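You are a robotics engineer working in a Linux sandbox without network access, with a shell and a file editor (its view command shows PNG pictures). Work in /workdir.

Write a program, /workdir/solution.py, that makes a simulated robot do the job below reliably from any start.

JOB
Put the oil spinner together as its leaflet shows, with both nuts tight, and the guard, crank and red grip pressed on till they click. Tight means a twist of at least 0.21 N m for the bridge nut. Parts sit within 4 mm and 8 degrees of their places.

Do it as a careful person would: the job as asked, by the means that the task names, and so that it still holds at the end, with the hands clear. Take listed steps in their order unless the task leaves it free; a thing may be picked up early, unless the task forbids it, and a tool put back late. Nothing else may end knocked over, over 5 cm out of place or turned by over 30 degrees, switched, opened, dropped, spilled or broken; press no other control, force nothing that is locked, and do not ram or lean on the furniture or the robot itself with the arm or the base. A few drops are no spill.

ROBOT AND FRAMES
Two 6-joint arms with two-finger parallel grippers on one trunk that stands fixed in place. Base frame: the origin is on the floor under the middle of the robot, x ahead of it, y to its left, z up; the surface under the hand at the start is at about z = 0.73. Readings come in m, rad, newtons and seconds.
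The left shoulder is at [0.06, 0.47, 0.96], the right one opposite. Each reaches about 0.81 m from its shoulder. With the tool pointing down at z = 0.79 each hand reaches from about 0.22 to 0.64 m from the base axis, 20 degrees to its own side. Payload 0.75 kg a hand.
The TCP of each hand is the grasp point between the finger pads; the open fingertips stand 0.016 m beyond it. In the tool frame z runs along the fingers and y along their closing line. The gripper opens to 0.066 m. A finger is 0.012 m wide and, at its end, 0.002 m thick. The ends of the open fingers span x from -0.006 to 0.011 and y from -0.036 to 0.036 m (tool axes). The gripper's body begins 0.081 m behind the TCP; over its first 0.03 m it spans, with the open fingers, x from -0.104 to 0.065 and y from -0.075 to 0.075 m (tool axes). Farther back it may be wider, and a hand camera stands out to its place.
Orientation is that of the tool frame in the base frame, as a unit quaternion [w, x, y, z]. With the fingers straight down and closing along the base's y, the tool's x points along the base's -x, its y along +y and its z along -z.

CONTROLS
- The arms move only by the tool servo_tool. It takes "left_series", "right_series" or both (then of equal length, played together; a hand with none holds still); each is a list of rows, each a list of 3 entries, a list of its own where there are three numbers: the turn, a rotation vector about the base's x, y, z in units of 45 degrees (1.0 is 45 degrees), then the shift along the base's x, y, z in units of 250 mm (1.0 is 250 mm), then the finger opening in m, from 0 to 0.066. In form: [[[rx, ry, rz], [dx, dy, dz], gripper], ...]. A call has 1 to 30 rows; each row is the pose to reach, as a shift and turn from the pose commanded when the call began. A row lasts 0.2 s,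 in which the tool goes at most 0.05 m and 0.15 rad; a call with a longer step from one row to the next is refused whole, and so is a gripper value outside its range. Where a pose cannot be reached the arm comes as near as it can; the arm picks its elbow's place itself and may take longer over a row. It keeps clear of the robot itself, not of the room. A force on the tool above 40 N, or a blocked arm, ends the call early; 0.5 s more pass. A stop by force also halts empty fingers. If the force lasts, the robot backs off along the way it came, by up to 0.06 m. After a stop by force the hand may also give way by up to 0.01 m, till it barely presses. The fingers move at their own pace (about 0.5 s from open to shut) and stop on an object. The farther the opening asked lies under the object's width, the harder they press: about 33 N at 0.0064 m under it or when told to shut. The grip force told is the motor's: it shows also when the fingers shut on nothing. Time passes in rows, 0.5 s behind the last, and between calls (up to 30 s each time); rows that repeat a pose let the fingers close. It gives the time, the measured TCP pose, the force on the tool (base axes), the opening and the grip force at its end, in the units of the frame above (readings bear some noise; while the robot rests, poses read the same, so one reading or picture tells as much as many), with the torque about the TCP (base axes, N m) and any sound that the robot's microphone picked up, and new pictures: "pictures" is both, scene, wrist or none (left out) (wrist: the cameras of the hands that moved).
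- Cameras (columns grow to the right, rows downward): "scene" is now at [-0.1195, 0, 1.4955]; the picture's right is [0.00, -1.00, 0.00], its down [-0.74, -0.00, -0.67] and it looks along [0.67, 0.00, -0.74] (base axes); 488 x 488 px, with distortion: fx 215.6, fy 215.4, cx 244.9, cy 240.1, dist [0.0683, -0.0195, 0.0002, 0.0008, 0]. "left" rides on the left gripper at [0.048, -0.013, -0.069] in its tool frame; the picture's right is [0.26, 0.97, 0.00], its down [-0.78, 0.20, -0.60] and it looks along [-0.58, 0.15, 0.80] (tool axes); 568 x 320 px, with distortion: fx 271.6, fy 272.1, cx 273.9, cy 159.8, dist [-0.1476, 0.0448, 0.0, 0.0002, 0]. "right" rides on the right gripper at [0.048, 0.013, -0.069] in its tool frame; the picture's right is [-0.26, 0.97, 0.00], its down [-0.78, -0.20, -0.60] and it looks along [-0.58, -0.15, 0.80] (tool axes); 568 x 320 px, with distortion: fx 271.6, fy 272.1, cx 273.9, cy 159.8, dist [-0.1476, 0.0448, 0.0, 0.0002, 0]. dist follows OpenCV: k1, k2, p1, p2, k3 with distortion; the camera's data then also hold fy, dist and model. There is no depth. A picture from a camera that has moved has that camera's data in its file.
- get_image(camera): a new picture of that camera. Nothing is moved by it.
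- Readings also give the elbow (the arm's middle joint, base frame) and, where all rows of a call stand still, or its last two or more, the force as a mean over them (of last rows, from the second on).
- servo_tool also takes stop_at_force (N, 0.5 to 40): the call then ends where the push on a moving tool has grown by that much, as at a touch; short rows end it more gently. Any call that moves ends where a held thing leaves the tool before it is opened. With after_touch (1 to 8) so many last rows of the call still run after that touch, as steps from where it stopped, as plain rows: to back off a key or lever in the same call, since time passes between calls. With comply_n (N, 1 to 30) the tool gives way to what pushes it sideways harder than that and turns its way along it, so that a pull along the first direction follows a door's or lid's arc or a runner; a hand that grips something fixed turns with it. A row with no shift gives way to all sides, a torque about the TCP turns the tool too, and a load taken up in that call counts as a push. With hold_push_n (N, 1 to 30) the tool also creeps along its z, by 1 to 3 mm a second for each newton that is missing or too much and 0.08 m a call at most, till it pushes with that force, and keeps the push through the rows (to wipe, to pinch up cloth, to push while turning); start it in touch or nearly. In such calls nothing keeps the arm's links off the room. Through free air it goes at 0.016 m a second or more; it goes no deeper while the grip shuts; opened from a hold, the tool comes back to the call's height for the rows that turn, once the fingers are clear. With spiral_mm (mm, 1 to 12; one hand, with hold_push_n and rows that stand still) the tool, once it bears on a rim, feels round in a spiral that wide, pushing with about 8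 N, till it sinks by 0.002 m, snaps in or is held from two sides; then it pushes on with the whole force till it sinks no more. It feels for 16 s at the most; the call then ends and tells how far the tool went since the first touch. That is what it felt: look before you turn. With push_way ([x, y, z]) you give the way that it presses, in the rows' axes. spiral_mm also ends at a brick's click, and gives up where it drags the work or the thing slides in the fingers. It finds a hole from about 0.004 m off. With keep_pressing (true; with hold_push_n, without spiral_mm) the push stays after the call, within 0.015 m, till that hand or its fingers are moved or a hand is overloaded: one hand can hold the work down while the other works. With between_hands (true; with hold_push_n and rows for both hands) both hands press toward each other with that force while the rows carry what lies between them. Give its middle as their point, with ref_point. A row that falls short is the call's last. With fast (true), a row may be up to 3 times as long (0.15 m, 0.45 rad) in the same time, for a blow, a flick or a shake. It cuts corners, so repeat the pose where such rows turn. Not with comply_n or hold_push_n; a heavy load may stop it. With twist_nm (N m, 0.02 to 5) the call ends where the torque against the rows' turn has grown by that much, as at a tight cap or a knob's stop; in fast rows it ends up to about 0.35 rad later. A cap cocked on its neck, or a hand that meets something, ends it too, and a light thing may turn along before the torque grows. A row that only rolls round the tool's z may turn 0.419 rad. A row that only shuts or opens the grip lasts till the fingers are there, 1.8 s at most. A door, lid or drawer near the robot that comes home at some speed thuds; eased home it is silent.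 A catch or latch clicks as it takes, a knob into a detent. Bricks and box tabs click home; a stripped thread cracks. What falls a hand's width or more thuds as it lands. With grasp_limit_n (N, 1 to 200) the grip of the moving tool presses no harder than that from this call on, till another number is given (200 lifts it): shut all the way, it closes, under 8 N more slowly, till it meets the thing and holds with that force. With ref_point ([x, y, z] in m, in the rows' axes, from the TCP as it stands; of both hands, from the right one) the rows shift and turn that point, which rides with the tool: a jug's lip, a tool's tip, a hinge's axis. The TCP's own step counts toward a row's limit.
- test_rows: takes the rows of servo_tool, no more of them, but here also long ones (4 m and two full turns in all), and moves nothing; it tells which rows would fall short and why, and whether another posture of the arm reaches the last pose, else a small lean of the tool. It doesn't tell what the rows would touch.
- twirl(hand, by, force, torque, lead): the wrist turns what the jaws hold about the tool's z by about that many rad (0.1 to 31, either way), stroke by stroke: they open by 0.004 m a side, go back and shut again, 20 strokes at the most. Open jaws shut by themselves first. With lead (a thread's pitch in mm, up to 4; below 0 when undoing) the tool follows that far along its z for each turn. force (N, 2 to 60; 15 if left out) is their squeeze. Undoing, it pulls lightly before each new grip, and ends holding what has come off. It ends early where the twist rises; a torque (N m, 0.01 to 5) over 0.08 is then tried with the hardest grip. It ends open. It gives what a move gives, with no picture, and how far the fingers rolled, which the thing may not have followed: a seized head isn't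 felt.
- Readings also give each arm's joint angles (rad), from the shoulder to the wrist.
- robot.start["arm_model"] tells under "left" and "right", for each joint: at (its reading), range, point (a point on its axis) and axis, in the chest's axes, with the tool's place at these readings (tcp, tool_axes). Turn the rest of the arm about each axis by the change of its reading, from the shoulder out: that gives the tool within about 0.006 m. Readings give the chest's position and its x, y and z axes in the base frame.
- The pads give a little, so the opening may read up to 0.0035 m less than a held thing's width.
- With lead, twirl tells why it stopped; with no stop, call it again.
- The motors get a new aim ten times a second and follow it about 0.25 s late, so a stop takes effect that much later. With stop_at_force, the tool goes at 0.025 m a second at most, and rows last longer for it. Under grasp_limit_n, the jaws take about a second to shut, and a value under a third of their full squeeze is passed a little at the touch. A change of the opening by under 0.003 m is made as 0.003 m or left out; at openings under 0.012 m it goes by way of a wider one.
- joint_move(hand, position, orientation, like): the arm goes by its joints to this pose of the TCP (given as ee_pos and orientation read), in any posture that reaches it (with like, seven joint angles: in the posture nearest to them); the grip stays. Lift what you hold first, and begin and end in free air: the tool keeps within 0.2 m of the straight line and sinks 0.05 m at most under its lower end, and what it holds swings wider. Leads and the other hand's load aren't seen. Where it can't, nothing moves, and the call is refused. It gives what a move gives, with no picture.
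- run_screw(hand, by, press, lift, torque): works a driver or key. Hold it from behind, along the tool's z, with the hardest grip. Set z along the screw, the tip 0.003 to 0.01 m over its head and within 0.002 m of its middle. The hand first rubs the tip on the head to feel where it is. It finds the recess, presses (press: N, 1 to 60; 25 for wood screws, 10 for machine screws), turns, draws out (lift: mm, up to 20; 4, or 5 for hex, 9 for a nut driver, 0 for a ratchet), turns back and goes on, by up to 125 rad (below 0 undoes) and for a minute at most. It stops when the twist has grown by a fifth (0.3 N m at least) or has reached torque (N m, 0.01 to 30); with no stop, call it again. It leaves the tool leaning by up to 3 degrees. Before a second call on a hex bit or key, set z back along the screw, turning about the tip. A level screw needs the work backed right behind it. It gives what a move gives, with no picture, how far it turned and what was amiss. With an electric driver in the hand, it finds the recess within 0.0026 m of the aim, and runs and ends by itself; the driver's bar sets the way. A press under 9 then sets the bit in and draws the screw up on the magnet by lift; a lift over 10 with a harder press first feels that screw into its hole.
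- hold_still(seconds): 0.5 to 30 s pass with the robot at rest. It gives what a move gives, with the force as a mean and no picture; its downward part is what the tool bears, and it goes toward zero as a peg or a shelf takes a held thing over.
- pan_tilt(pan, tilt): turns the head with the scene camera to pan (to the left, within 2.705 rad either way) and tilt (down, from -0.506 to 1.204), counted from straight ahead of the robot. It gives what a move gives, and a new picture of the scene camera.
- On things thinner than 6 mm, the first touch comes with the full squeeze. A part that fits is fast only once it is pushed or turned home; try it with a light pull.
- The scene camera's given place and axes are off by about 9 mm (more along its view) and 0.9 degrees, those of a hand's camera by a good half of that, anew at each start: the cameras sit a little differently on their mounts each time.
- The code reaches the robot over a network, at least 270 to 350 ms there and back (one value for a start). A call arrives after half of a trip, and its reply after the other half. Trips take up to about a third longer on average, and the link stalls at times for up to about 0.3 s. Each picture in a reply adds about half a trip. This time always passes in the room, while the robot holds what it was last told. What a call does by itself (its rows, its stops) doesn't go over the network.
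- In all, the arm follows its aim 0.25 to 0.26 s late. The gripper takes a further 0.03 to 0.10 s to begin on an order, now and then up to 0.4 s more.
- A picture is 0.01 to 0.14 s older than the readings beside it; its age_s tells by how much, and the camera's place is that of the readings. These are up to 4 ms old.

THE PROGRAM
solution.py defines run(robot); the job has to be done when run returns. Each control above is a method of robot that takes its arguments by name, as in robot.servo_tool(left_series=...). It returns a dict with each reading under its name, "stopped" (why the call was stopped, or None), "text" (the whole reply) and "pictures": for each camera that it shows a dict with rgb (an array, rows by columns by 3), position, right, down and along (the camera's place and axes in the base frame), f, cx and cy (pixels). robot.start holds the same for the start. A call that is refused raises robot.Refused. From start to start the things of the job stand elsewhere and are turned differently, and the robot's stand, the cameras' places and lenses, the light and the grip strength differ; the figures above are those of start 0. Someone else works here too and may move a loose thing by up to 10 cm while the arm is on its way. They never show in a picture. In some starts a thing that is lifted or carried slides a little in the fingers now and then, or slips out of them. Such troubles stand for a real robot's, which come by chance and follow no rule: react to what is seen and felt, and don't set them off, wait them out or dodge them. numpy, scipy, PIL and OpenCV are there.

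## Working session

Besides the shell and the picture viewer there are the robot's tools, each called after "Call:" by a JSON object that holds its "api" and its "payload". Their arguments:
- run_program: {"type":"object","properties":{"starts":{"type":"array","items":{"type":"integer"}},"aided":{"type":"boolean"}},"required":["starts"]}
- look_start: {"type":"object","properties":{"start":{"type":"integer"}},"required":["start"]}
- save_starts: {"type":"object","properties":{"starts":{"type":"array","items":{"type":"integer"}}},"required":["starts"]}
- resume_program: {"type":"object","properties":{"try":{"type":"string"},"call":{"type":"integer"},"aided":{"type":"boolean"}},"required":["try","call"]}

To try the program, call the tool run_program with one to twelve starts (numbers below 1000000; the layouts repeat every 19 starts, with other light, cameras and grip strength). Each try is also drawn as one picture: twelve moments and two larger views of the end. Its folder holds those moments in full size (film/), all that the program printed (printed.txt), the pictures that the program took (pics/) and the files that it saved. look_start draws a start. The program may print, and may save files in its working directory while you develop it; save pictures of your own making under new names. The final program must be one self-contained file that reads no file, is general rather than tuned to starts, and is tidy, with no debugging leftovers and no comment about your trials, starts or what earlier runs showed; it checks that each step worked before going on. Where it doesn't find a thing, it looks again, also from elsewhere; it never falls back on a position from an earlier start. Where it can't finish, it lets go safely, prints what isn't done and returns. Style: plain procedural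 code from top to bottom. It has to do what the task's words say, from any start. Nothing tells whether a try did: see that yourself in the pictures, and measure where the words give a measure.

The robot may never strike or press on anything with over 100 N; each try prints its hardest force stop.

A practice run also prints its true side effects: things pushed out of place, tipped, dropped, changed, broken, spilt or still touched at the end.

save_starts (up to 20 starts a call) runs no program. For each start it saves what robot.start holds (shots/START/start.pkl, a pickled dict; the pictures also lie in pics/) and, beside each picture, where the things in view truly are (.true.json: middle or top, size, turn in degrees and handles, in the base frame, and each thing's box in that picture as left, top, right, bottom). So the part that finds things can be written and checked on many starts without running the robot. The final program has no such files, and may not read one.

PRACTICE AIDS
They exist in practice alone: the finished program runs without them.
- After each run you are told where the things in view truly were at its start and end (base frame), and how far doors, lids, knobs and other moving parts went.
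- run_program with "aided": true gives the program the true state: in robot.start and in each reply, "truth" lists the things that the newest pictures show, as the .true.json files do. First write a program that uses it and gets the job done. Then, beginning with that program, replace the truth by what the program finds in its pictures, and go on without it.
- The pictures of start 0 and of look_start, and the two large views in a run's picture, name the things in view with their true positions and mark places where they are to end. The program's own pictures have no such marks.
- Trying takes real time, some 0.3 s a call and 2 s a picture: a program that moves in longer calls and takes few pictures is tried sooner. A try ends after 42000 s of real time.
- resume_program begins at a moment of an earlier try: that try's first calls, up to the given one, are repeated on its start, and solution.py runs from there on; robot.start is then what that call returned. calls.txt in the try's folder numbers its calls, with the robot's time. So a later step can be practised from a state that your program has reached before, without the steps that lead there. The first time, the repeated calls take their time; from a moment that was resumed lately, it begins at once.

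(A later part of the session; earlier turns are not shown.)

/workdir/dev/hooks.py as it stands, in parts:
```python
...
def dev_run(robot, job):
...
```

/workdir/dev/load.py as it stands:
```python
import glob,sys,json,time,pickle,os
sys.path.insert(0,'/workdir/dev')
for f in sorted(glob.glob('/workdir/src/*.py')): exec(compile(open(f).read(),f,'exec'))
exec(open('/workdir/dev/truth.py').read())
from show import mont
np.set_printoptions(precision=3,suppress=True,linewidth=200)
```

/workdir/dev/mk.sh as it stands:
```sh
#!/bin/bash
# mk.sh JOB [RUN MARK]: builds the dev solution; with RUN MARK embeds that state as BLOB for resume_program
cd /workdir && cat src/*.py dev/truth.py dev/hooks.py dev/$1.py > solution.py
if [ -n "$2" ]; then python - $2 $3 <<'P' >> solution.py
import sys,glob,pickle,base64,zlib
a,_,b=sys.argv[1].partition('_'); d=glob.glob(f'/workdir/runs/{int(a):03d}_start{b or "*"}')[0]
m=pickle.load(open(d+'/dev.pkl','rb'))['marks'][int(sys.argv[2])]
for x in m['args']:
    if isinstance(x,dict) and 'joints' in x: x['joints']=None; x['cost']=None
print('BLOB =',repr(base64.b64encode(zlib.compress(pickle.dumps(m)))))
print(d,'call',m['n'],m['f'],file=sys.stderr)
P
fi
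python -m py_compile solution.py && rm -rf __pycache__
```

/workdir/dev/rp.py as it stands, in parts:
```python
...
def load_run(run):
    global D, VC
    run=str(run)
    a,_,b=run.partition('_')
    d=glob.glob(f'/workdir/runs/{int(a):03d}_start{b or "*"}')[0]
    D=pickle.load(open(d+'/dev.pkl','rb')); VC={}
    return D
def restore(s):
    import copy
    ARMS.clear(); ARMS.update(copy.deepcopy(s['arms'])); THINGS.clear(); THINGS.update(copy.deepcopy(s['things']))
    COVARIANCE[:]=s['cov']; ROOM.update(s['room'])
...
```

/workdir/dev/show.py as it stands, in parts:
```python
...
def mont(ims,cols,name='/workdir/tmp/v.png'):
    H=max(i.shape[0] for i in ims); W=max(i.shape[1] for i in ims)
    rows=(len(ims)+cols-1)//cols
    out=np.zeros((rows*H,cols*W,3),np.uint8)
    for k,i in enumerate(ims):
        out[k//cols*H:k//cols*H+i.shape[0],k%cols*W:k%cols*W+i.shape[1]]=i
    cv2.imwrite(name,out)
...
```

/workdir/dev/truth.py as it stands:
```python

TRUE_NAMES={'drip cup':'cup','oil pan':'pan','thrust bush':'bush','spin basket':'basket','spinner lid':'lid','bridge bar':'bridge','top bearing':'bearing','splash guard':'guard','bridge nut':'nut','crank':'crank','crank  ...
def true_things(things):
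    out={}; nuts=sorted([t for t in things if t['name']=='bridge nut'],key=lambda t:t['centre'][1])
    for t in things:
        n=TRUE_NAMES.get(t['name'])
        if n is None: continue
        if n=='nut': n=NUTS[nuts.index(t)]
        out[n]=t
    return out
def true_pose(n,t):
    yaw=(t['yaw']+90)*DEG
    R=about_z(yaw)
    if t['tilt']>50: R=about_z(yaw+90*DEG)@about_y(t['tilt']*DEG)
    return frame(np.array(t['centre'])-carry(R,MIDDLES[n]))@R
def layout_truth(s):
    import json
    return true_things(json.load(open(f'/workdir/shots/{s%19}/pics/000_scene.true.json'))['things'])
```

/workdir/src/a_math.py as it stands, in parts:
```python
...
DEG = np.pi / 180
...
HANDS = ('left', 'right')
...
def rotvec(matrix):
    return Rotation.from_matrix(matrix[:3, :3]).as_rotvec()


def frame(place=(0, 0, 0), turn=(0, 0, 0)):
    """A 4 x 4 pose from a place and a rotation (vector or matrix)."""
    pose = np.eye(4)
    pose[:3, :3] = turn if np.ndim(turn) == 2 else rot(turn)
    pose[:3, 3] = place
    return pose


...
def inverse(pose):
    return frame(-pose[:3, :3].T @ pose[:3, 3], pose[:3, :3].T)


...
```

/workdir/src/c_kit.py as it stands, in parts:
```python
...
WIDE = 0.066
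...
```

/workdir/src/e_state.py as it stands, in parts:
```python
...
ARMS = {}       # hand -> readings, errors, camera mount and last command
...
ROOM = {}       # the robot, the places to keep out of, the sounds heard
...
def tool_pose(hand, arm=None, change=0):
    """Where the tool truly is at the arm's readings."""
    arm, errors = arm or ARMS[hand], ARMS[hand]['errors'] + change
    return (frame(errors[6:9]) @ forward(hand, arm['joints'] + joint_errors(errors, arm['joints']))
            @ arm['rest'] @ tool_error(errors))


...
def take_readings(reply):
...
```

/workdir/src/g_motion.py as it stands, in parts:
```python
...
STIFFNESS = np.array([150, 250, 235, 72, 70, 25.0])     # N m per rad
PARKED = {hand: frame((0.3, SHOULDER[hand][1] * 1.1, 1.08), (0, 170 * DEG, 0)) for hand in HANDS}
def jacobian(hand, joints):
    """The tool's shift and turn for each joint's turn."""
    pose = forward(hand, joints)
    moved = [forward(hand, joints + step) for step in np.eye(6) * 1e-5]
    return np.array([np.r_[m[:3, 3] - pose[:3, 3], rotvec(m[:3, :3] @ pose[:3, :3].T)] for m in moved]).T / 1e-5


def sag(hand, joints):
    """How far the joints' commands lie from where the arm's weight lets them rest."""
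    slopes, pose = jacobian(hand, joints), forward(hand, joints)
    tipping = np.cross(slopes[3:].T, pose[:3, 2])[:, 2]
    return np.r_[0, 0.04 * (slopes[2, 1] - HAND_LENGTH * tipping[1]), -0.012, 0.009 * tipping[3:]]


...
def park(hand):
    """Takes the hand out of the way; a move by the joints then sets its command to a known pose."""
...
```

```bash
cd /workdir; grep -v " ok base\| spot \|x2=[0-9] 0.[0-9]s [a-z ]*@table" runs/014_start0/log.txt | grep "^\[" | cut -c1-200; sed -n '/>> install cup/,$p' runs/014_start0/trace.txt | cut -c1-150
```

```text
[47] obs14 recognise 0.89 0.4s lid@table [ 440.4 -200.3  750. ] tilt 0.0 | err [-2.6 -5.3  0. ] T0 Y0
[51] obs18 recognise 0.81 0.3s basket@table [ 236.9 -176.   797. ] tilt 0.0 | err [-2.1 -4.   0. ] T0 Y-77
[57] obs22 recognise 0.94 0.3s bridge@table [236.8  17.5 744. ] tilt 0.0 yaw -0.2 | err [-1.2 -2.5  0. ] T0 Y0
[61] obs26 recognise 0.74 0.4s guard@table [440.4 261.  771. ] tilt 0.0 | err [ 2.4 -4.   0. ] T0 Y171
[65] obs30 recognise 0.83 4.2s pan@table [274.5 245.7 752. ] tilt 0.0 yaw -90.5 | err [ 1.5 -2.3  0. ] T0 Y-90
[69] obs34 recognise 0.91 0.2s cup@table [439.3 444.5 751.5] tilt 0.0 | err [ 5.3 -2.5  0.5] T0 Y-156
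[73] obs38 recognise 0.82 0.2s bearing@table [502.1 418.7 748.4] tilt 0.0 | err [ 5.1 -3.3  0.4] T0 Y76
[77] obs42 recognise 0.87 0.3s bush@table [324.6 444.2 745.1] tilt 0.0 | err [ 4.6 -1.8  0.1] T0 Y-93
[81] obs46 recognise 0.83 0.3s crank@table [ 314.2 -293.8  752. ] tilt 0.0 yaw -123.2 | err [-2.8 -4.8 -0. ] T0 Y-123
[85] obs50 recognise 0.89 0.7s grip@table [ 513.8 -349.8  748.9] tilt 84.9 | err [-3.2 -5.8 -0.1] T83 Y116
[89] obs54 recognise 0.87 0.3s right nut@table [ 244.8 -309.3  745.5] tilt 0.0 | err [-3.2 -4.3  0.5] T0 Y0
[93] obs58 recognise 0.81 0.7s left nut@table [ 294.8 -421.1  742.2] tilt 39.6 | err [-4.2 -4.1  0.2] T40 Y70
[93] mark0 >> install cup
[93] PLAN cup left seat  | cost 0.0 grasp (37, 35) slant 5 at [439.2 444.5 738.2] | cost 0.1 grasp (37, 35) slant 5 at [336.7 15.9 750.0] 0.1s
[93] mark1 >> take cup
[115] obs64 l ok cup:0.87 x2=0 0.1s cup@left [436.3 445.9 780.2] tilt 0.8 | err [ 5.3 -2.1  0.2] T1 Y-156
[115] mark2 >> bring_over cup
[120] obs65 lr ok cup:0.93 base:0.87 x2=3 0.6s cup@left [339.9  14.2 819.5] tilt 0.4 | err [-1.1 -3.8 -0.5] T0 Y-156
[120] mark3 >> slide_on cup
[128] obs66 lr ok cup:0.93 base:0.87 x2=1 0.5s cup@left [336.   16.  808.1] tilt 0.3 | err [-1.  -4.  -0.9] T0 Y-156
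[164] obs67 lr ok cup:0.93 base:0.86 x2=3 0.5s cup@left [337.5  16.4 771.6] tilt 0.2 | err [-0.5 -3.6 -0.4] T0 Y-156
[167] << slide_on 0.1
[169] obs68 lr ok cup:0.91 base:0.83 x2=2 0.5s cup@left [336.5  15.8 763.7] tilt 0.3 | err [-0.5 -3.2 -0.3] T0 Y-157
[169] mark4 >> let_go cup
[179] obs69 lr ok cup:0.94 base:0.85 x2=2 0.5s cup@base [336.3  15.8 763. ] tilt 0.1 | err [-0.7 -3.2 -0. ] T0 Y-156
[179] mark5 >> install pan
[179] PLAN pan left seat  | cost 0.3 grasp (14, 32) slant 10 at [274.4 232.2 738.0] | cost 0.1 grasp (14, 32) slant 10 at [432.5 15.9 782.0] 0.0s
[179] mark6 >> take pan
[202] ODD {'stopped': 'stopped in row 5 (left hand): the held thing left the tool; the commanded pose is now the measured one', 'stopped in row 5 (left hand)': 'the held thing left the tool; the comma
[202] Traceback (most recent call last):
[93] >> install cup
[93] >> take cup
[94] l TRAVEL moved [105.7 16.1 20.2] open 66.0 F [-5.2 0.2 0.9] T [ -6. -18.   5.] lag [-2 11  2  0 -2  0]
[96] l TRAVEL moved [55.7 0.7 4.4] open 49.0 F [6.3 -0.7 -3.1] T [ 0. 15.  6.] lag [ -1 -10  12   5  -7  -3]
[98] l settle want [-2.9 -0.4 -0.3] miss [1.1 -0.2 -0.8] 0.1d z=61.3 F [6.4 -0.3 -3.4] lag [ -1 -14  15   4  -8  -5]
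[99] l glide want [0.1 -0.0 -5.3] miss [2.0 -0.1 5.0] 0.7d z=61.0 F [3.7 -0.5 -0.4] lag [-1 -1 15  6 -7 -5]
[100] l glide want [-1.9 0.1 -10.3] miss [0.5 0.0 4.1] 0.8d z=54.8 F [1.2 -0.2 2.5] lag [ -2  14   8   7  -3 -11]
[101] l glide want [-0.4 -0.0 -9.4] miss [-2.9 0.2 -3.3] 0.6d z=42.1 F [-3.9 0.3 2.4] lag [ -2   8   2   7  -1 -10]
[102] l glide want [3.0 -0.2 -2.0] miss [-0.4 -1.0 -0.4] 0.5d z=39.7 F [-4.7 0.2 2.4] lag [-2  9  3  1 -2  1]
[103] l glide want [0.5 1.0 -4.9] miss [0.1 -0.6 0.8] 0.3d z=35.7 F [-4.7 0.7 2.4] lag [ -3   7   6  -3 -10   5]
[104] l glide want [0.0 0.6 -6.1] miss [3.1 -0.0 1.0] 0.7d z=30.5 F [-1.0 -0.3 2.5] lag [-4  7 12  0 -7  1]
[105] l glide want [-3.0 0.0 -6.3] miss [1.0 0.3 1.4] 0.5d z=25.6 F [1.2 -0.3 3.0] lag [-4 11 12  6 -2 -7]
[107] l lower want [-1.1 -0.1 -2.5] miss [-0.8 0.1 -1.3] 0.4d z=21.5 F [-0.4 -0.1 2.4] lag [ -4   7  14   9  -6 -10]
[108] l lower want [0.8 -0.1 -1.8] miss [1.0 0.1 0.9] 0.4d z=20.7 F [0.6 -0.1 2.9] lag [-2  9 11  3 -1  1]
[109] l settle want [-1.0 -0.1 -0.4] miss [-0.3 0.1 -1.3] 0.4d z=19.0 F [-0.9 0.3 1.8] lag [-1  6 11 -4 -2  4]
[110] l SET_GRIP moved [0.0 0.0 0.0] open 33.0 F [0.8 -0.1 1.5] T [-3. -1.  4.] lag [-1  6 11 -4 -2  4]
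[111] l glide want [0.0 0.0 7.5] miss [-4.0 0.6 -7.6] 1.2d z=0.1 F [2.9 -0.0 -4.2] lag [ -1 -14  10  -3  -1   0]
[112] l glide want [4.0 -0.6 15.1] miss [-1.2 -0.2 -0.9] 0.5d z=14.4 F [3.5 -0.1 -4.7] lag [ -3 -16  10   6   0 -14]
[113] l glide want [1.2 0.2 8.4] miss [-0.2 -0.0 0.1] 0.4d z=22.9 F [2.9 -0.4 -4.6] lag [ -4 -14   7   3   1  -4]
[114] l glide want [0.2 0.0 7.4] miss [-2.9 1.1 -1.7] 0.5d z=28.5 F [0.2 -0.1 -4.7] lag [  1 -15   1  -2   3   4]
[115] >> bring_over cup
[117] l TRAVEL moved [-96.3 -431.4 38.0] open 33.0 F [-4.0 7.2 1.1] T [15.  6.  3.] lag [ 3  9  5  2 -4  1]
[118] r TRAVEL moved [-14.8 327.6 84.3] open 66.0 F [-3.0 -4.7 0.4] T [-16.   8.   3.] lag [ 2 11 -5 -2  0  5]
[120] >> slide_on cup
[121] l glide want [-1.1 0.7 -4.0] miss [1.4 -1.3 1.6] 0.2d z=65.6 F [-2.0 3.7 2.0] lag [ 4  8 13  2 -8  3]
[122] l glide want [-2.4 2.0 -5.6] miss [-0.3 -2.3 0.8] 0.4d z=60.7 F [-1.6 2.6 1.7] lag [ 3  6 18  1 -5  4]
[123] l glide want [-0.8 3.0 -4.8] miss [-1.5 1.0 -2.3] 0.1d z=53.7 F [1.8 -3.0 1.1] lag [1 8 4 0 6 4]
[124] l settle want [1.5 -1.0 1.3] miss [-1.5 1.0 -1.3] 0.1d z=53.7 F [-1.4 2.1 0.2] lag [ 1 11 -4 -1 11  3]
[125] l settle want [1.5 -1.0 1.3] miss [-1.5 0.9 -0.6] 0.1d z=54.4 F [-4.1 6.8 0.5] lag [ 0 13 -7 -1 11  3]
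[126] l settle want [1.5 -0.9 0.6] miss [-0.8 -0.2 1.5] 0.2d z=56.5 F [-4.1 7.7 0.6] lag [-1 12  0 -2  1  3]
[129] l settle want [0.9 0.3 -4.2] miss [1.3 -1.2 2.3] 0.3d z=54.7 F [0.1 -0.5 2.1] lag [-3 14  5  4 -2 -1]
[130] l settle want [-1.3 1.2 -2.3] miss [0.4 -0.6 1.2] 0.2d z=53.6 F [0.5 -1.2 2.5] lag [-3 15  9  5 -5 -2]
[131] l settle want [-0.4 0.6 -1.2] miss [0.5 -0.4 0.5] 0.2d z=52.9 F [0.0 -1.0 2.4] lag [-4 13 11  7 -4 -5]
[132] l settle want [-0.5 0.4 -0.5] miss [-1.4 0.1 -3.3] 0.3d z=49.1 F [-1.2 1.8 1.8] lag [-5  9  7  3  0 -3]
[133] l settle want [1.4 -0.1 3.3] miss [-0.1 1.3 -1.7] 0.6d z=50.7 F [-3.9 6.7 0.4] lag [-3  5 10 -1 -8  4]
[134] l settle want [0.1 -1.3 1.7] miss [0.8 -0.3 -1.5] 0.5d z=50.9 F [1.6 -3.2 0.3] lag [ 0 -1 15 -5 -5  1]
[135] l settle want [-0.8 0.3 1.5] miss [0.7 0.2 -2.0] 0.1d z=50.4 F [2.9 -5.1 -0.3] lag [-1 -4 16 -1 -5 -2]
[136] l settle want [-0.7 -0.2 2.0] miss [0.7 0.8 -2.5] 0.2d z=49.9 F [3.7 -6.1 -1.4] lag [ 1 -8 14  0 -1 -2]
[137] l settle want [-0.7 -0.8 2.5] miss [-0.4 1.4 -2.4] 0.4d z=50.0 F [2.1 -3.6 -2.3] lag [  2 -12  13   1  -3  -4]
[138] l settle want [0.4 -1.4 2.4] miss [-0.5 1.4 -2.6] 0.5d z=49.9 F [3.6 -6.0 -2.3] lag [  3 -17  14   1  -6   0]
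[139] l settle want [0.5 -1.4 2.6] miss [-0.1 1.0 -1.2] 0.2d z=51.2 F [4.6 -9.0 -3.0] lag [  3 -17   9   3  -4  -2]
[140] l settle want [0.1 -1.0 1.2] miss [-1.2 0.2 -1.1] 0.2d z=51.3 F [2.4 -3.8 -3.6] lag [  0 -15   3   5   3  -2]
[141] l settle want [1.2 -0.2 1.1] miss [-1.9 0.5 0.3] 0.3d z=52.7 F [1.9 -3.9 -4.1] lag [ -1 -12  -4   3   4   1]
[142] l settle want [1.9 -0.5 -0.3] miss [0.7 -0.8 2.8] 0.3d z=55.2 F [-1.1 1.6 -2.9] lag [-1 -9  0 -1  0  7]
[143] l lower want [-0.5 0.6 -2.5] miss [0.6 -0.8 2.6] 0.3d z=55.3 F [0.7 -2.4 -0.8] lag [ 0 -5  2 -4 -1  7]
[144] l lower want [-0.6 0.8 -2.5] miss [0.7 -0.9 2.5] 0.4d z=55.3 F [-0.7 1.7 -1.2] lag [ 2 -1  4 -8 -2  7]
[145] l lower want [-0.7 1.0 -2.5] miss [2.1 -1.0 4.3] 0.4d z=57.1 F [-2.3 4.3 0.1] lag [ 3  3 11 -5 -7  5]
[146] l lower want [-2.0 1.1 -2.5] miss [1.4 -2.5 2.6] 0.5d z=57.2 F [-0.2 0.6 1.7] lag [ 3  4 17  0 -4  3]
[147] l lower want [-1.5 2.4 -2.5] miss [0.1 -0.4 0.4] 0.2d z=55.1 F [0.9 -1.4 1.7] lag [ 2  5 16  0 -3 -1]
[148] l lower want [-0.2 0.4 -2.5] miss [-0.4 0.0 0.4] 0.2d z=53.0 F [1.3 -1.8 1.8] lag [ 1 10  9  3  2 -4]
[149] l lower want [0.1 0.1 -2.5] miss [-1.6 0.6 -0.5] 0.3d z=49.9 F [-2.4 4.1 1.2] lag [ 0 11  5  1  2  1]
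[150] l lower want [1.5 -0.4 -2.5] miss [-1.4 0.6 -1.1] 0.6d z=46.3 F [-4.3 8.0 1.1] lag [-1  8  7 -2 -4  6]
[151] l lower want [1.4 -0.6 -2.5] miss [0.4 -1.6 1.8] 0.4d z=45.6 F [0.2 -1.1 1.7] lag [-2  9 10  0 -3  1]
[152] l lower want [-0.1 1.1 -2.5] miss [-0.1 -0.4 1.0] 0.2d z=44.1 F [0.4 -0.9 2.1] lag [-3 14  6  0  1 -2]
[153] l lower want [0.0 0.4 -2.5] miss [-0.1 0.0 0.4] 0.4d z=42.0 F [0.4 -1.1 2.3] lag [-3 19 -1  0 10 -4]
[154] l lower want [0.0 0.0 -2.5] miss [-0.8 2.9 -3.2] 0.7d z=36.2 F [-4.5 7.8 1.0] lag [-3 15 -5  2  6 -4]
[155] l lower want [0.9 -2.3 -2.5] miss [-0.5 0.5 -0.9] 0.4d z=32.8 F [-3.1 4.9 1.6] lag [-3 10  1  2 -3 -4]
[156] l lower want [0.4 -0.5 -2.5] miss [2.3 -3.1 2.6] 0.7d z=32.9 F [-0.1 0.2 2.0] lag [-2 11  9  1  1 -3]
[157] l lower want [-2.0 2.6 -2.5] miss [0.8 -0.5 -0.0] 0.2d z=30.3 F [-1.9 3.6 1.7] lag [-2  7 12  1  2 -2]
[158] l lower want [-0.7 0.5 -2.5] miss [0.3 -0.0 1.3] 0.1d z=29.1 F [0.4 -0.9 2.6] lag [-1 10 14  1 -1  1]
[159] l lower want [-0.2 0.1 -2.5] miss [-0.2 0.1 0.0] 0.2d z=26.7 F [0.6 -1.1 2.5] lag [-1 12 12  0 -2  5]
[160] l lower want [0.0 0.0 -2.5] miss [-0.3 0.5 0.1] 0.3d z=24.3 F [-0.6 0.9 2.2] lag [-1  9 15  1 -7  7]
[161] l lower want [0.1 -0.2 -2.5] miss [0.5 -0.2 1.1] 0.4d z=22.8 F [0.4 -1.1 2.3] lag [-1 11 15  1 -5 -1]
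[162] l lower want [-0.1 -0.0 -2.5] miss [0.5 0.3 -0.2] 0.4d z=20.1 F [0.2 0.3 2.0] lag [-1 11 14  3 -5 -5]
[165] l lower want [-0.2 0.0 -2.5] miss [-1.0 0.7 -1.0] 0.3d z=16.7 F [-2.4 3.3 2.3] lag [ 0 13 10  0 -5 -2]
[166] l lower want [0.5 -0.4 -2.5] miss [-1.1 0.8 -0.9] 0.4d z=13.3 F [-2.9 4.5 2.3] lag [  0   9  14  -4 -12   2]
[167] l lower want [1.1 -0.8 -2.4] miss [-0.1 -1.1 1.1] 0.4d z=12.0 F [-1.1 0.9 3.6] lag [ -1  12  12  -4 -10   2]
[169] >> let_go cup
[170] l EASE moved [-0.2 -0.1 -0.1] open 33.0 F [-1.5 3.2 -0.7] T [-13.  -1.  -1.] lag [-1  0  2  1  0  0]
[171] l SET_GRIP moved [0.1 0.0 -0.0] open 44.9 F [-1.7 3.2 -0.7] T [-11.   0.   0.] lag [-1  0  2  1  0  0]
[172] l glide want [-0.3 0.1 7.0] miss [-1.1 1.9 -7.0] 0.7d z=30.6 F [0.2 -0.6 -3.8] lag [ -1 -13   1   2   3  -1]
[173] l glide want [0.8 -1.9 14.0] miss [-0.4 1.7 -3.6] 0.7d z=41.0 F [0.5 -1.1 -4.7] lag [  0 -21   0   3  -1  -2]
[174] l glide want [0.2 -1.7 10.6] miss [0.8 -0.4 0.9] 0.2d z=52.5 F [0.5 -1.1 -4.5] lag [  1 -22   8   1  -5  -1]
[175] l glide want [-1.1 0.5 6.1] miss [1.9 -2.4 2.3] 0.8d z=60.9 F [4.2 -7.1 -3.6] lag [  3 -20  12  -1   1   4]
[176] l glide want [-2.2 2.4 4.7] miss [1.1 -0.5 1.8] 0.6d z=67.4 F [4.5 -8.6 -3.2] lag [  5 -13   5  -2  10   3]
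[177] l glide want [-1.4 0.5 5.2] miss [-3.1 2.9 -3.0] 0.9d z=69.6 F [1.3 -1.2 -4.2] lag [  1 -15  -4   3   5   0]
[179] >> install pan
[179] >> take pan
[180] r TRAVEL moved [47.1 -380.4 198.7] open 66.0 F [0.6 0.7 -3.5] T [ -9. -10.  -2.] lag [ 5 -4 -3 -3 -1  7]
[183] l TRAVEL moved [-7.1 304.2 37.6] open 66.0 F [0.4 -0.6 3.0] T [11. 13. 10.] lag [ 2  5 17  1 -9  1]
[185] l TRAVEL moved [-47.1 -89.5 -51.3] open 35.9 F [-3.1 2.8 2.4] T [15.  9. -8.] lag [-4  8  0  2 -1 -4]
[187] l settle want [1.0 1.8 -0.6] miss [-0.5 -1.5 0.6] 0.2d z=56.1 F [-2.7 2.2 1.7] lag [-6 11  0  1  0  0]
[188] l glide want [-0.3 -0.2 -5.5] miss [1.8 -0.5 0.5] 0.4d z=51.1 F [-1.5 1.3 2.8] lag [-3 10  3  1  1 -5]
[189] l glide want [-2.1 0.3 -6.0] miss [1.4 -0.6 0.2] 0.4d z=45.4 F [-0.9 0.6 2.4] lag [ 0  7  8 -1 -1  7]
[190] l glide want [-1.7 0.4 -5.7] miss [1.9 -0.5 0.9] 0.3d z=40.5 F [0.3 0.1 2.7] lag [ 2  7 15  3 -7 -3]
[191] l glide want [-2.2 0.3 -6.4] miss [0.5 -1.0 0.2] 0.2d z=34.4 F [0.8 -0.9 2.8] lag [ 1  6 16  4 -5 -6]
[192] l glide want [-0.8 0.8 -5.7] miss [0.2 0.3 -0.1] 0.1d z=28.6 F [1.0 -0.6 2.6] lag [ 1  7 15  4 -1 -9]
[193] l glide want [-0.5 -0.5 -5.4] miss [-0.8 1.3 -0.0] 0.5d z=23.2 F [0.2 -0.1 2.6] lag [ -2   8  14  13  -6 -11]
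[194] l glide want [0.5 -1.5 -5.4] miss [-0.6 -0.9 -0.4] 0.4d z=17.3 F [0.4 -0.2 2.8] lag [ 0  7 14  4 -5 -4]
[196] l lower want [0.4 0.8 -2.5] miss [0.3 -0.1 0.4] 0.2d z=15.7 F [0.6 -0.0 2.7] lag [ 1  7 14  2 -4  1]
[197] l lower want [-0.3 0.1 -2.5] miss [0.6 0.6 -0.8] 0.1d z=12.4 F [0.3 -0.1 2.8] lag [ 1  7 12  4  1  0]
[198] l settle want [-0.6 -0.6 1.3] miss [0.6 0.6 -1.3] 0.1d z=12.4 F [0.1 0.7 1.6] lag [ 2  4 12  5  5  0]
[199] l settle want [-0.6 -0.6 1.3] miss [-0.4 -0.6 -1.3] 0.1d z=12.4 F [0.5 -0.1 0.4] lag [-2  2 11  5  9 -4]
[200] l SET_GRIP moved [-0.9 -0.2 0.3] open 22.1 F [-0.2 0.3 -0.1] T [ -4. -18.  -4.] lag [-2  2 11  0  5  3]
[201] l glide want [0.0 0.0 7.5] miss [-2.9 2.6 -5.4] 1.1d z=2.1 F [2.0 -2.2 -7.0] lag [  0 -14  11  -5   1   9]
```

```bash
cd /workdir && cat > /tmp/a.py <<'E'
__name__='x'
exec(open('/workdir/dev/rp.py').read())
load_run(14); restore(D['obs'][-1]['after'])
last=None
for c in D['calls']:
    tr=c['r'].get('truth')
    if tr:
        th=tr['things'] if isinstance(tr,dict) else tr
        for t in th:
            if t['name']=='crank grip' and t['centre']!=last: print(c['n'],c['r'].get('t'),t['centre'],t['yaw']); last=t['centre']
prev=None; N=[]
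for c in D['calls']:
    r=c['r']
    if c['k']=='servo_tool' and 'left_joint angles' in r and 118<c['n']<160:
        q=np.delete(np.array(r['left_joint angles']),2); J=jacobian('left',q)
        F=np.array(r.get('left_mean force',r['left_ft_force'])); tau=J.T@np.r_[F,r['left_wrist_torque']]
        aim=c['aim']['left']; n=(q+sag('left',q)-tau/STIFFNESS)-aim
        d=J@(aim-prev) if prev is not None else np.zeros(6); prev=aim
        print(c['n'],f"{r['t']:.1f}",'step',(d*1000)[:3],'noise xyz',(J@n*1000)[:3],'rot',np.round((J@n*1000)[3:]),'spring',np.round(-tau/STIFFNESS*1000))
for c in D['calls'][198:]: print({k:v for k,v in c['r'].items() if k in('t','left_opening','left_finger_force','left_ft_force','left_wrist_torque','sound')})
E
python /tmp/a.py; tail -8 runs/014_start0/log.txt | head -0; grep obs7 runs/014_start0/log.txt | tail -3
```

```text
1 1.9 [0.517, -0.344, 0.749] 26.0
111 297.9 [0.517, -0.345, 0.749] 21.0
112 299.9 [0.704, -0.362, 0.741] -168.0
113 301.5 [0.756, -0.266, 0.741] -81.0
114 303.2 [0.756, -0.262, 0.741] -87.0
121 322.1 step [0. 0. 0.] noise xyz [ 5.3 -5.3  8.4] rot [-25. -16.  -1.] spring [  1.   2.  -4.  -0. -14.   0.]
122 323.7 step [-2.4  2.  -5.6] noise xyz [ 4.5 -4.9  7.3] rot [-20. -11.   1.] spring [-0.  3. -1.  1. -6.  2.]
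123 325.4 step [-0.8  2.9 -4.7] noise xyz [0.6 0.3 2.1] rot [-3. -0.  0.] spring [-0.  4.  5.  2.  7.  2.]
124 326.8 step [ 1.1 -0.8  0.9] noise xyz [ 2.5 -4.   6. ] rot [-24. -12.  -4.] spring [-0. -1. -3. -0. -6.  0.]
125 328.2 step [ 1.1 -0.7  0.9] noise xyz [ 3.9 -8.2  9.2] rot [-44. -22.  -6.] spring [  0.  -3.  -9.  -1. -20.   1.]
126 329.6 step [ 1.  -0.6  0.4] noise xyz [ 3.2 -9.7 10.9] rot [-43. -22. -10.] spring [  2.  -3. -10.  -2. -22.  -1.]
129 332.5 step [ 0.7  0.4 -4.2] noise xyz [ 0.7 -2.   6.3] rot [-8. -9. -5.] spring [-0.  4.  3. -0. -1. -2.]
130 334.0 step [-1.2  1.2 -2.3] noise xyz [ 0.1 -1.6  6.3] rot [-5. -6.  0.] spring [-1.  6.  4.  2.  2.  1.]
131 335.6 step [-0.3  0.5 -0.9] noise xyz [ 1.4 -2.5  6.9] rot [ -8. -11.   2.] spring [-2.  5.  3.  1.  0.  1.]
132 337.1 step [-0.3  0.3 -0.4] noise xyz [ 0.4 -4.5  5.4] rot [-15. -10.  -1.] spring [-1.  3. -0.  1. -3.  1.]
133 338.5 step [ 1.3 -0.1  3.3] noise xyz [ 3.1 -9.3  9.8] rot [-33. -18.  -9.] spring [  0.  -3.  -9.  -1. -19.   0.]
134 339.9 step [-0.1 -1.2  1.8] noise xyz [ 0.  -0.5  1.5] rot [3. 5. 2.] spring [-1.  2.  4. -1.  8. -0.]
135 341.3 step [-0.6  0.1  1.1] noise xyz [-0.8  1.9 -0.9] rot [15.  8.  4.] spring [-1.  2.  7. -0. 15. -1.]
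136 342.7 step [-0.6 -0.2  2. ] noise xyz [-1.5  4.  -3.6] rot [23. 13.  6.] spring [-0.  2.  9.  1. 22. -1.]
137 344.1 step [-0.6 -0.8  2.5] noise xyz [ 0.6  2.8 -2.9] rot [18.  6.  6.] spring [-0. -2.  4. -1. 15. -2.]
138 345.6 step [ 0.2 -1.3  2.4] noise xyz [-0.7  5.2 -6.4] rot [28. 15.  9.] spring [-1. -1.  6.  2. 19.  2.]
139 347.0 step [ 0.3 -1.2  2.5] noise xyz [-0.8  9.9 -8.9] rot [45. 18.  8.] spring [-3. -1. 10. -1. 28. -2.]
140 348.5 step [ 0.1 -0.9  1.1] noise xyz [-1.   3.9 -5.4] rot [23.  5. -1.] spring [ 0. -4.  3. -1. 16. -2.]
141 349.9 step [ 1.3 -0.1  1.1] noise xyz [-1.4  5.  -5.3] rot [23.  8. -1.] spring [-2. -5.  2. -1. 15. -1.]
142 351.3 step [ 1.8 -0.5 -0.3] noise xyz [ 0.6 -1.9  0.3] rot [-5. -3. -7.] spring [-0. -7. -5. -1. -3.  0.]
143 352.8 step [-0.5  0.5 -2.4] noise xyz [-0.2  2.  -2.3] rot [ 8.  7. -2.] spring [-2. -1.  2. -1.  5.  1.]
144 354.2 step [-0.6  0.7 -2.4] noise xyz [ 0.7 -2.8  2.8] rot [-11.  -0.  -5.] spring [ 1. -3. -3. -2. -4. -1.]
145 355.7 step [-0.7  0.8 -2.5] noise xyz [ 3.9 -6.8  7.9] rot [-28. -12.  -4.] spring [  1.  -3.  -7.  -2. -15.  -1.]
146 357.1 step [-1.9  1.1 -2.5] noise xyz [ 3.5 -4.   5.3] rot [-15.  -7.  -0.] spring [ 1.  3.  1.  1. -4. -1.]
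147 358.5 step [-1.3  2.3 -2.5] noise xyz [ 1.8 -2.   3.7] rot [-6. -2.  4.] spring [ 0.  4.  4.  2.  3. -0.]
148 359.9 step [-0.1  0.4 -2.5] noise xyz [ 1.1 -1.4  4. ] rot [-7. -4.  5.] spring [1. 4. 4. 2. 4. 1.]
149 361.5 step [ 0.1  0.1 -2.5] noise xyz [ 3.3 -6.6  8.5] rot [-29. -16.  -3.] spring [  0.   0.  -4.   0. -11.   0.]
150 362.9 step [ 1.3 -0.4 -2.5] noise xyz [  3.4 -10.8  10.4] rot [-42. -19. -10.] spring [  2.  -3. -11.   0. -24.  -0.]
151 364.4 step [ 1.1 -0.4 -2.5] noise xyz [ 0.8 -2.5  5.1] rot [-8. -5. -1.] spring [-1.  4.  3. -0.  1.  0.]
152 365.8 step [-0.1  1.  -2.5] noise xyz [-0.  -2.9  5.9] rot [-11.  -6.  -3.] spring [-0.  4.  3. -0.  1. -2.]
153 367.2 step [ 0.1  0.3 -2.5] noise xyz [-0.2 -3.1  6.1] rot [-17.  -9.  -1.] spring [-0.  5.  4. -0.  1. -1.]
154 368.7 step [ 0.1 -0.1 -2.5] noise xyz [  3.3 -10.   10.9] rot [-45. -25.  -4.] spring [  1.  -3. -11.  -1. -23.   1.]
155 370.2 step [ 0.6 -2.1 -2.6] noise xyz [ 2.7 -7.6  8.3] rot [-31. -19.  -2.] spring [  0.  -1.  -7.  -0. -19.   1.]
156 371.6 step [ 0.1 -0.4 -2.5] noise xyz [ 1.1 -4.7  6.1] rot [-16. -11.  -2.] spring [ 0.  3.  1. -1. -3. -1.]
157 373.1 step [-1.7  2.4 -2.5] noise xyz [ 2.7 -8.1  7.5] rot [-29. -16.  -3.] spring [ 1.  2. -3.  0. -9. -0.]
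158 374.5 step [-0.7  0.5 -2.5] noise xyz [ 1.4 -3.8  5.2] rot [-11.  -7.  -3.] spring [-0.  5.  4.  1.  0. -0.]
159 375.9 step [-0.3  0.1 -2.5] noise xyz [ 1.3 -3.1  5.9] rot [-10.  -6.  -5.] spring [-0.  5.  4.  1.  1. -0.]
{'t': 442.6, 'left_ft_force': [-0.3, -0.3, -1.0], 'left_wrist_torque': [-0.11, -0.09, 0.03], 'left_opening': 0.0359, 'left_finger_force': 0.0}
{'t': 444.4, 'left_ft_force': [0.2, -0.5, -0.2], 'left_wrist_torque': [-0.04, -0.18, -0.04], 'left_opening': 0.0221, 'left_finger_force': 33.0}
{'t': 446.0, 'left_ft_force': [2.2, -2.5, -7.2], 'left_wrist_torque': [-0.13, -0.11, 0.05], 'left_opening': 0.0221, 'left_finger_force': 33.1}
{'t': 448.3, 'left_ft_force': [-1.8, 1.1, -0.9], 'left_wrist_torque': [-0.13, -0.07, 0.07], 'left_opening': 0.0, 'left_finger_force': 26.4}
[184] obs70 l ok pan:0.77 x2=1 0.2s pan@table [275.9 245.5 751.9] tilt 0.1 yaw -90.6 | err [ 2.9 -2.5 -0.1] T0 Y-90
[186] obs71 l ok pan:0.86 x2=2 0.1s pan@table [275.9 245.6 751.8] tilt 0.1 yaw -90.6 | err [ 2.9 -2.4 -0.2] T0 Y-90
[195] obs72 l ok pan:0.81 x2=3 0.1s pan@table [275.9 245.7 751.7] tilt 0.1 yaw -90.6 | err [ 2.9 -2.3 -0.3] T0 Y-90
```

```bash
cd /workdir && cat > /tmp/a.py <<'E'
__name__='x'
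exec(open('/workdir/dev/rp.py').read())
load_run(14); restore(D['obs'][-1]['after'])
prev=None; R=[]
for c in D['calls']:
    r=c['r']
    if c['k']=='servo_tool' and 'left_joint angles' in r and 95<c['n']<200:
        q=np.delete(np.array(r['left_joint angles']),2); aim=c['aim']['left']
        if prev is not None and 'steer' in c['tag']: R.append((aim-prev-sag('left',q),q-prev,aim-pa))
        prev=q; pa=aim
R=np.array(R)*1000
ims=[]
for j in range(6):
    im=np.full((400,500,3),255,np.uint8); cv2.line(im,(250,0),(250,400),(0,0,0)); cv2.line(im,(0,200),(500,200),(0,0,0)); cv2.line(im,(50,400),(450,0),(200,200,200))
    for k in range(-30,31,10): cv2.line(im,(250+7*k,196),(250+7*k,204),(0,0,0))
    for a,b in R[:,:2,j]: cv2.circle(im,(int(250+7*a),int(200-7*b)),2,(0,0,255),-1)
    cv2.putText(im,f'joint {j}: move vs lag before (tick 10 mrad)',(3,14),0,0.45,(0,0,0)); ims.append(im)
mont(ims,3)
E
python /tmp/a.py
```

```text
(no output)
```

View /workdir/tmp/v.png

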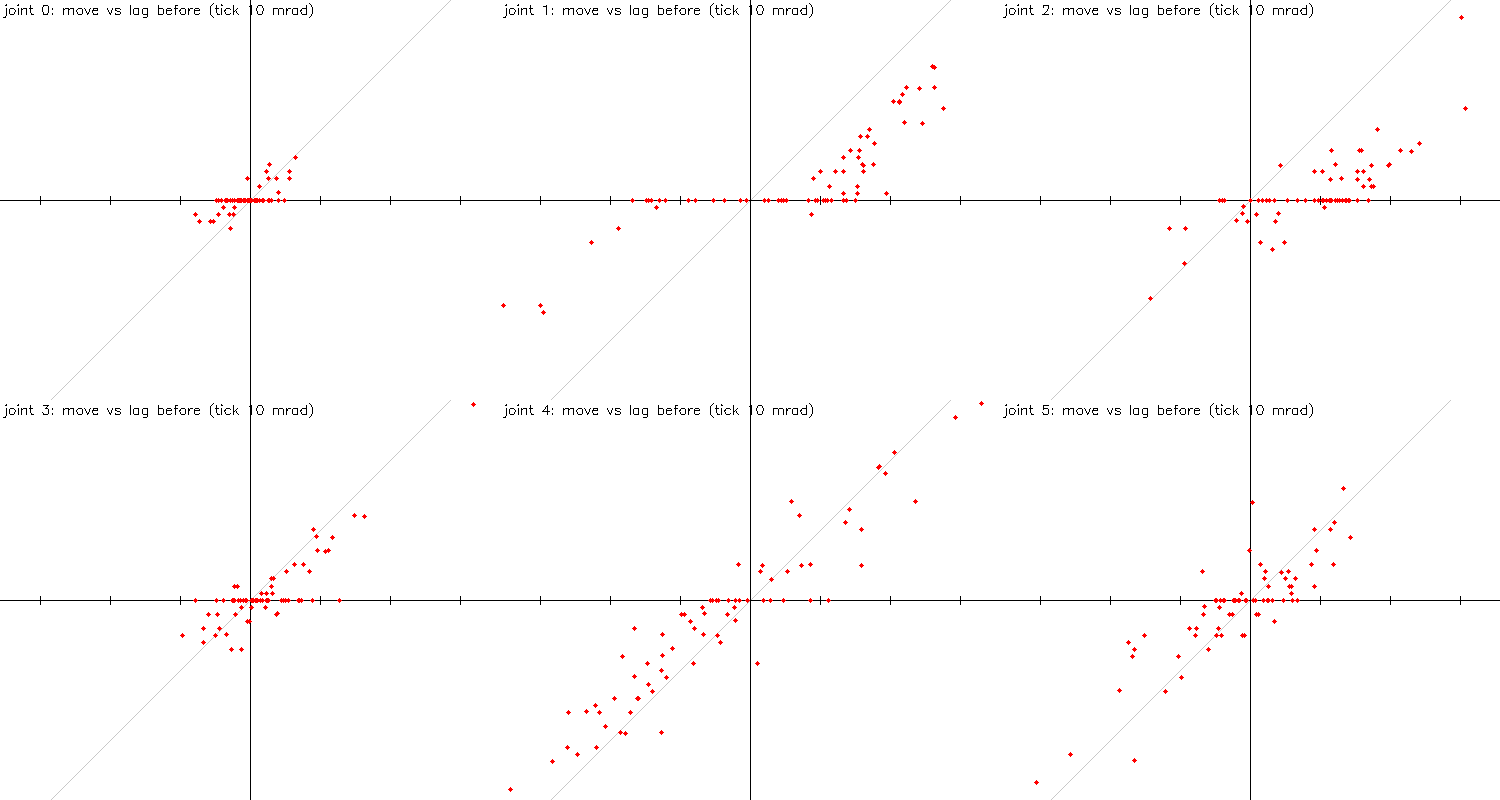

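```bash
cd /workdir && cat > dev/j_noise.py <<'E'

def job(robot):
    ROOM.update({'robot': robot, 'clicks': 0})
    for hand in HANDS: ARMS[hand] = {'errors': np.zeros(22), 'grip': WIDE}
    take_readings(robot.start)
    PARKED['left'] = frame((0.42, 0.15, 1.02), (0, 170 * DEG, 0)); park('right'); park('left')
    def series(label, make, count=10, **o):
        P = []
        for k in range(count):
            before = tool_pose('left'); rows = make(k)
            take_readings(robot.servo_tool(left_series=[[list(np.array(t, float) / 45), list(np.array(s, float) / 250), 0.066] for t, s in rows], **o))
            now = tool_pose('left'); P.append(np.r_[(now[:3, 3] - before[:3, 3]) * 1000 - rows[-1][1], rotvec(now @ inverse(before)) * 1000])
        P = np.array(P)[2:]; print(label, 'mean', P.mean(0), 'sd', P.std(0))
    Z = (0, 0, 0)
    series('zero     ', lambda k: [(Z, Z)] * 3, 6)
    series('tinyshift', lambda k: [(Z, (0.01 * (-1) ** k, 0, 0))] * 3)
    series('tinyturn ', lambda k: [((0.001 * (-1) ** k, 0, 0), Z)] * 3)
    series('shift.2  ', lambda k: [(Z, (0.2 * (-1) ** k, 0, 0))] * 3)
    series('shift.45 ', lambda k: [(Z, (0.45 * (-1) ** k, 0, 0))] * 3)
    series('shift.9  ', lambda k: [(Z, (0.9 * (-1) ** k, 0, 0))] * 3)
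    series('netzero  ', lambda k: [(Z, (1.5, 0, 0)), (Z, Z), (Z, Z)])
    series('down3    ', lambda k: [(Z, (0, 0, -3))] * 3, 12)
    series('up3      ', lambda k: [(Z, (0, 0, 3 + 6 * (k < 2)))] * 3, 12)
    series('down fine', lambda k: [(Z, (0, 0, -(0.1 + 0.2 * (k < 2)) * i)) for i in range(1, 31)], 12)
    series('up comply', lambda k: [(Z, (0, 0, 3 + 6 * (k < 2)))] * 3, 12, comply_n=30)
    series('down stop', lambda k: [(Z, (0, 0, -3 - 6 * (k < 2)))] * 3, 12, stop_at_force=35)

def run(robot):
    dev_run(robot, job)
E
dev/mk.sh j_noise; python dev/rp.py 14 2 1.3 0 72 r72 66
```

```text
(no output)
```

Call:
{"api": "run_program", "payload": {"starts": [0], "aided": true}}

```text
start 0: the program ran to its end; ended at 249 s after 128 calls; force stops 0; side effects: none; picture: runs/015_start0/film.png
truly, at the start (base frame, m): drip cup middle [0.434, 0.447, 0.751], turned 114.0 degrees; oil pan middle [0.273, 0.248, 0.752], turned -180.0 degrees; thrust bush middle [0.32, 0.446, 0.745], turned 177.0 degrees; spin basket middle [0.239, -0.172, 0.797], turned -167.0 degrees; spinner lid middle [0.443, -0.195, 0.75], turned -90.0 degrees; bridge bar middle [0.238, 0.02, 0.744], turned -90.0 degrees; top bearing middle [0.497, 0.422, 0.748], turned -14.0 degrees; splash guard middle [0.438, 0.265, 0.771], turned 81.0 degrees; bridge nut middle [0.248, -0.305, 0.745], turned -90.0 degrees; bridge nut middle [0.299, -0.417, 0.742], turned -20.0 degrees; crank middle [0.317, -0.289, 0.752], turned 147.0 degrees; crank grip middle [0.517, -0.344, 0.749], turned 26.0 degrees; spinner base middle [0.409, 0.02, 0.827], turned -90.0 degrees; beige work board middle [0.358, 0.02, 0.738], turned -90.0 degrees; spinner leaflet middle [0.662, 0.054, 0.863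], turned -91.0 degrees
truly, at the end (base frame, m): drip cup middle [0.434, 0.447, 0.751], turned 114.0 degrees; oil pan middle [0.273, 0.248, 0.752], turned -180.0 degrees; thrust bush middle [0.32, 0.446, 0.745], turned 177.0 degrees; spin basket middle [0.239, -0.172, 0.797], turned -167.0 degrees; spinner lid middle [0.443, -0.195, 0.75], turned -90.0 degrees; bridge bar middle [0.238, 0.02, 0.744], turned -90.0 degrees; top bearing middle [0.497, 0.422, 0.748], turned -14.0 degrees; splash guard middle [0.438, 0.265, 0.771], turned 81.0 degrees; bridge nut middle [0.248, -0.305, 0.745], turned -90.0 degrees; bridge nut middle [0.299, -0.417, 0.742], turned -20.0 degrees; crank middle [0.317, -0.289, 0.752], turned 147.0 degrees; crank grip middle [0.517, -0.344, 0.749], turned 26.0 degrees; spinner base middle [0.409, 0.02, 0.827], turned -90.0 degrees; beige work board middle [0.358, 0.02, 0.738], turned -90.0 degrees; spinner leaflet middle [0.662, 0.054, 0.863], turned -91.0 degrees; bag spout middle [0.478, -0.505, 0.763], turned -90.0 degrees
zero      mean [0. 0. 0. 0. 0. 0.] sd [0. 0. 0. 0. 0. 0.]
tinyshift mean [0. 0. 0. 0. 0. 0.] sd [0. 0. 0. 0. 0. 0.]
tinyturn  mean [0. 0. 0. 0. 0. 0.] sd [0. 0. 0. 0. 0. 0.]
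shift.2   mean [ 0. -0. -0. -0.  0.  0.] sd [0.2 0.  0.1 0.  0.  0. ]
shift.45  mean [0. 0. 0. 0. 0. 0.] sd [0.5 0.  0.  0.  0.  0. ]
shift.9   mean [ 0. -0. -0. -0.  0. -0.] sd [0.9 0.  0.1 0.  0.  0. ]
netzero   mean [ 0. -0.  0.  0. -0.  0.] sd [0.1 0.1 0.1 0.  0.  0. ]
down3     mean [-0.   0.1  0.1  0.  -0.6 -0. ] sd [0.4 0.5 1.1 1.6 1.6 0.9]
up3       mean [ 0.1 -0.1 -0.1  0.2 -0.2 -0.2] sd [0.2 0.2 0.8 1.4 1.1 1. ]
down fine mean [-0.1 -0.   0.5 -0.8 -0.4  0.1] sd [0.3 0.4 1.  1.9 1.7 1. ]
up comply mean [ 0.1 -0.  -0.2  0.2  0.  -0.2] sd [0.3 0.2 0.8 1.  1.3 1.1]
down stop mean [-0.2  0.1  0.3 -0.6 -0.2  0.1] sd [0.2 0.3 0.5 1.5 1.5 0.6]
real 136s
```

View /workdir/tmp/v.png

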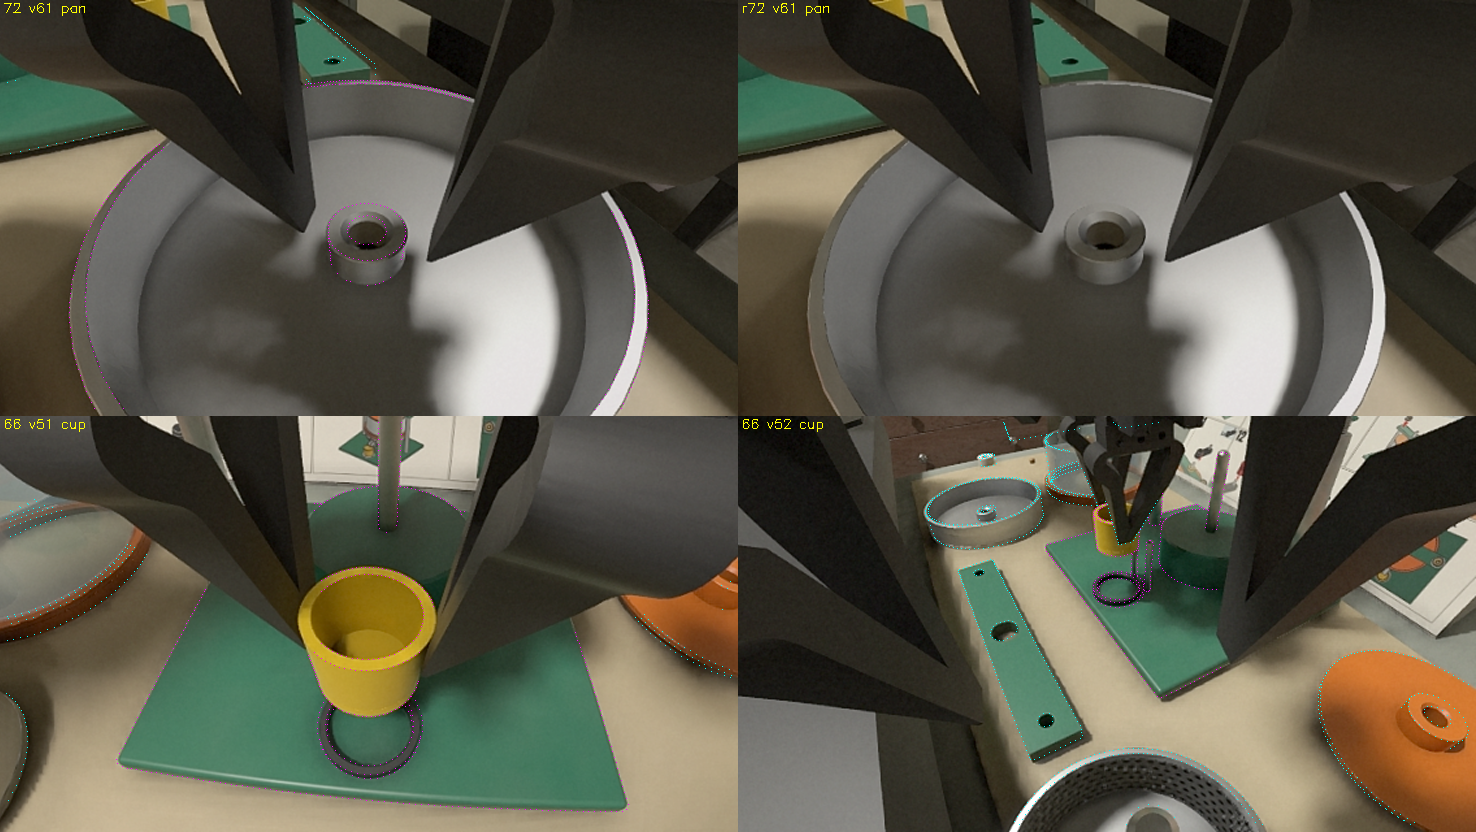

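```bash
cd /workdir && cat > dev/j_noise.py <<'E'

def job(robot):
    ROOM.update({'robot': robot, 'clicks': 0})
    for hand in HANDS: ARMS[hand] = {'errors': np.zeros(22), 'grip': WIDE}
    take_readings(robot.start)
    PARKED['left'] = frame((0.42, 0.15, 1.02), (0, 180 * DEG, 0)); park('right'); park('left')
    def series(label, make, count, joints, **o):
        P = []; q = ARMS['left']['joints']
        for k in range(count):
            take_readings(robot.servo_tool(left_series=[[list(np.array(t, float) / 785.4), list(np.array(s, float) / 250), 0.066] for t, s in make(k)], **o))
            P.append(np.round((ARMS['left']['joints'] - q) * 1000).astype(int))
        for j in joints: print(label, j, *np.array(P)[:, j])
    Z = (0, 0, 0)
    series('z2', lambda k: [((0, 0, 2), Z)] * 3, 22, [5])
    series('z-5', lambda k: [((0, 0, -5), Z)] * 3, 14, [5])
    series('z2 down3', lambda k: [((0, 0, 2), (0, 0, -3))] * 3, 18, [5])
    series('z-13', lambda k: [((0, 0, -13), Z)] * 3, 10, [5])
    series('z2 via 30', lambda k: [((0, 0, -30), Z)] + [((0, 0, 2), Z)] * 3, 10, [5])
    series('side.3', lambda k: [(Z, (0.2, 0.22, 0))] * 3, 26, [0, 5])
    series('out.3', lambda k: [(Z, (0.22, -0.2, 0))] * 3, 26, [2, 4])

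def run(robot):
    dev_run(robot, job)
E
dev/mk.sh j_noise
```

```text
(no output)
```

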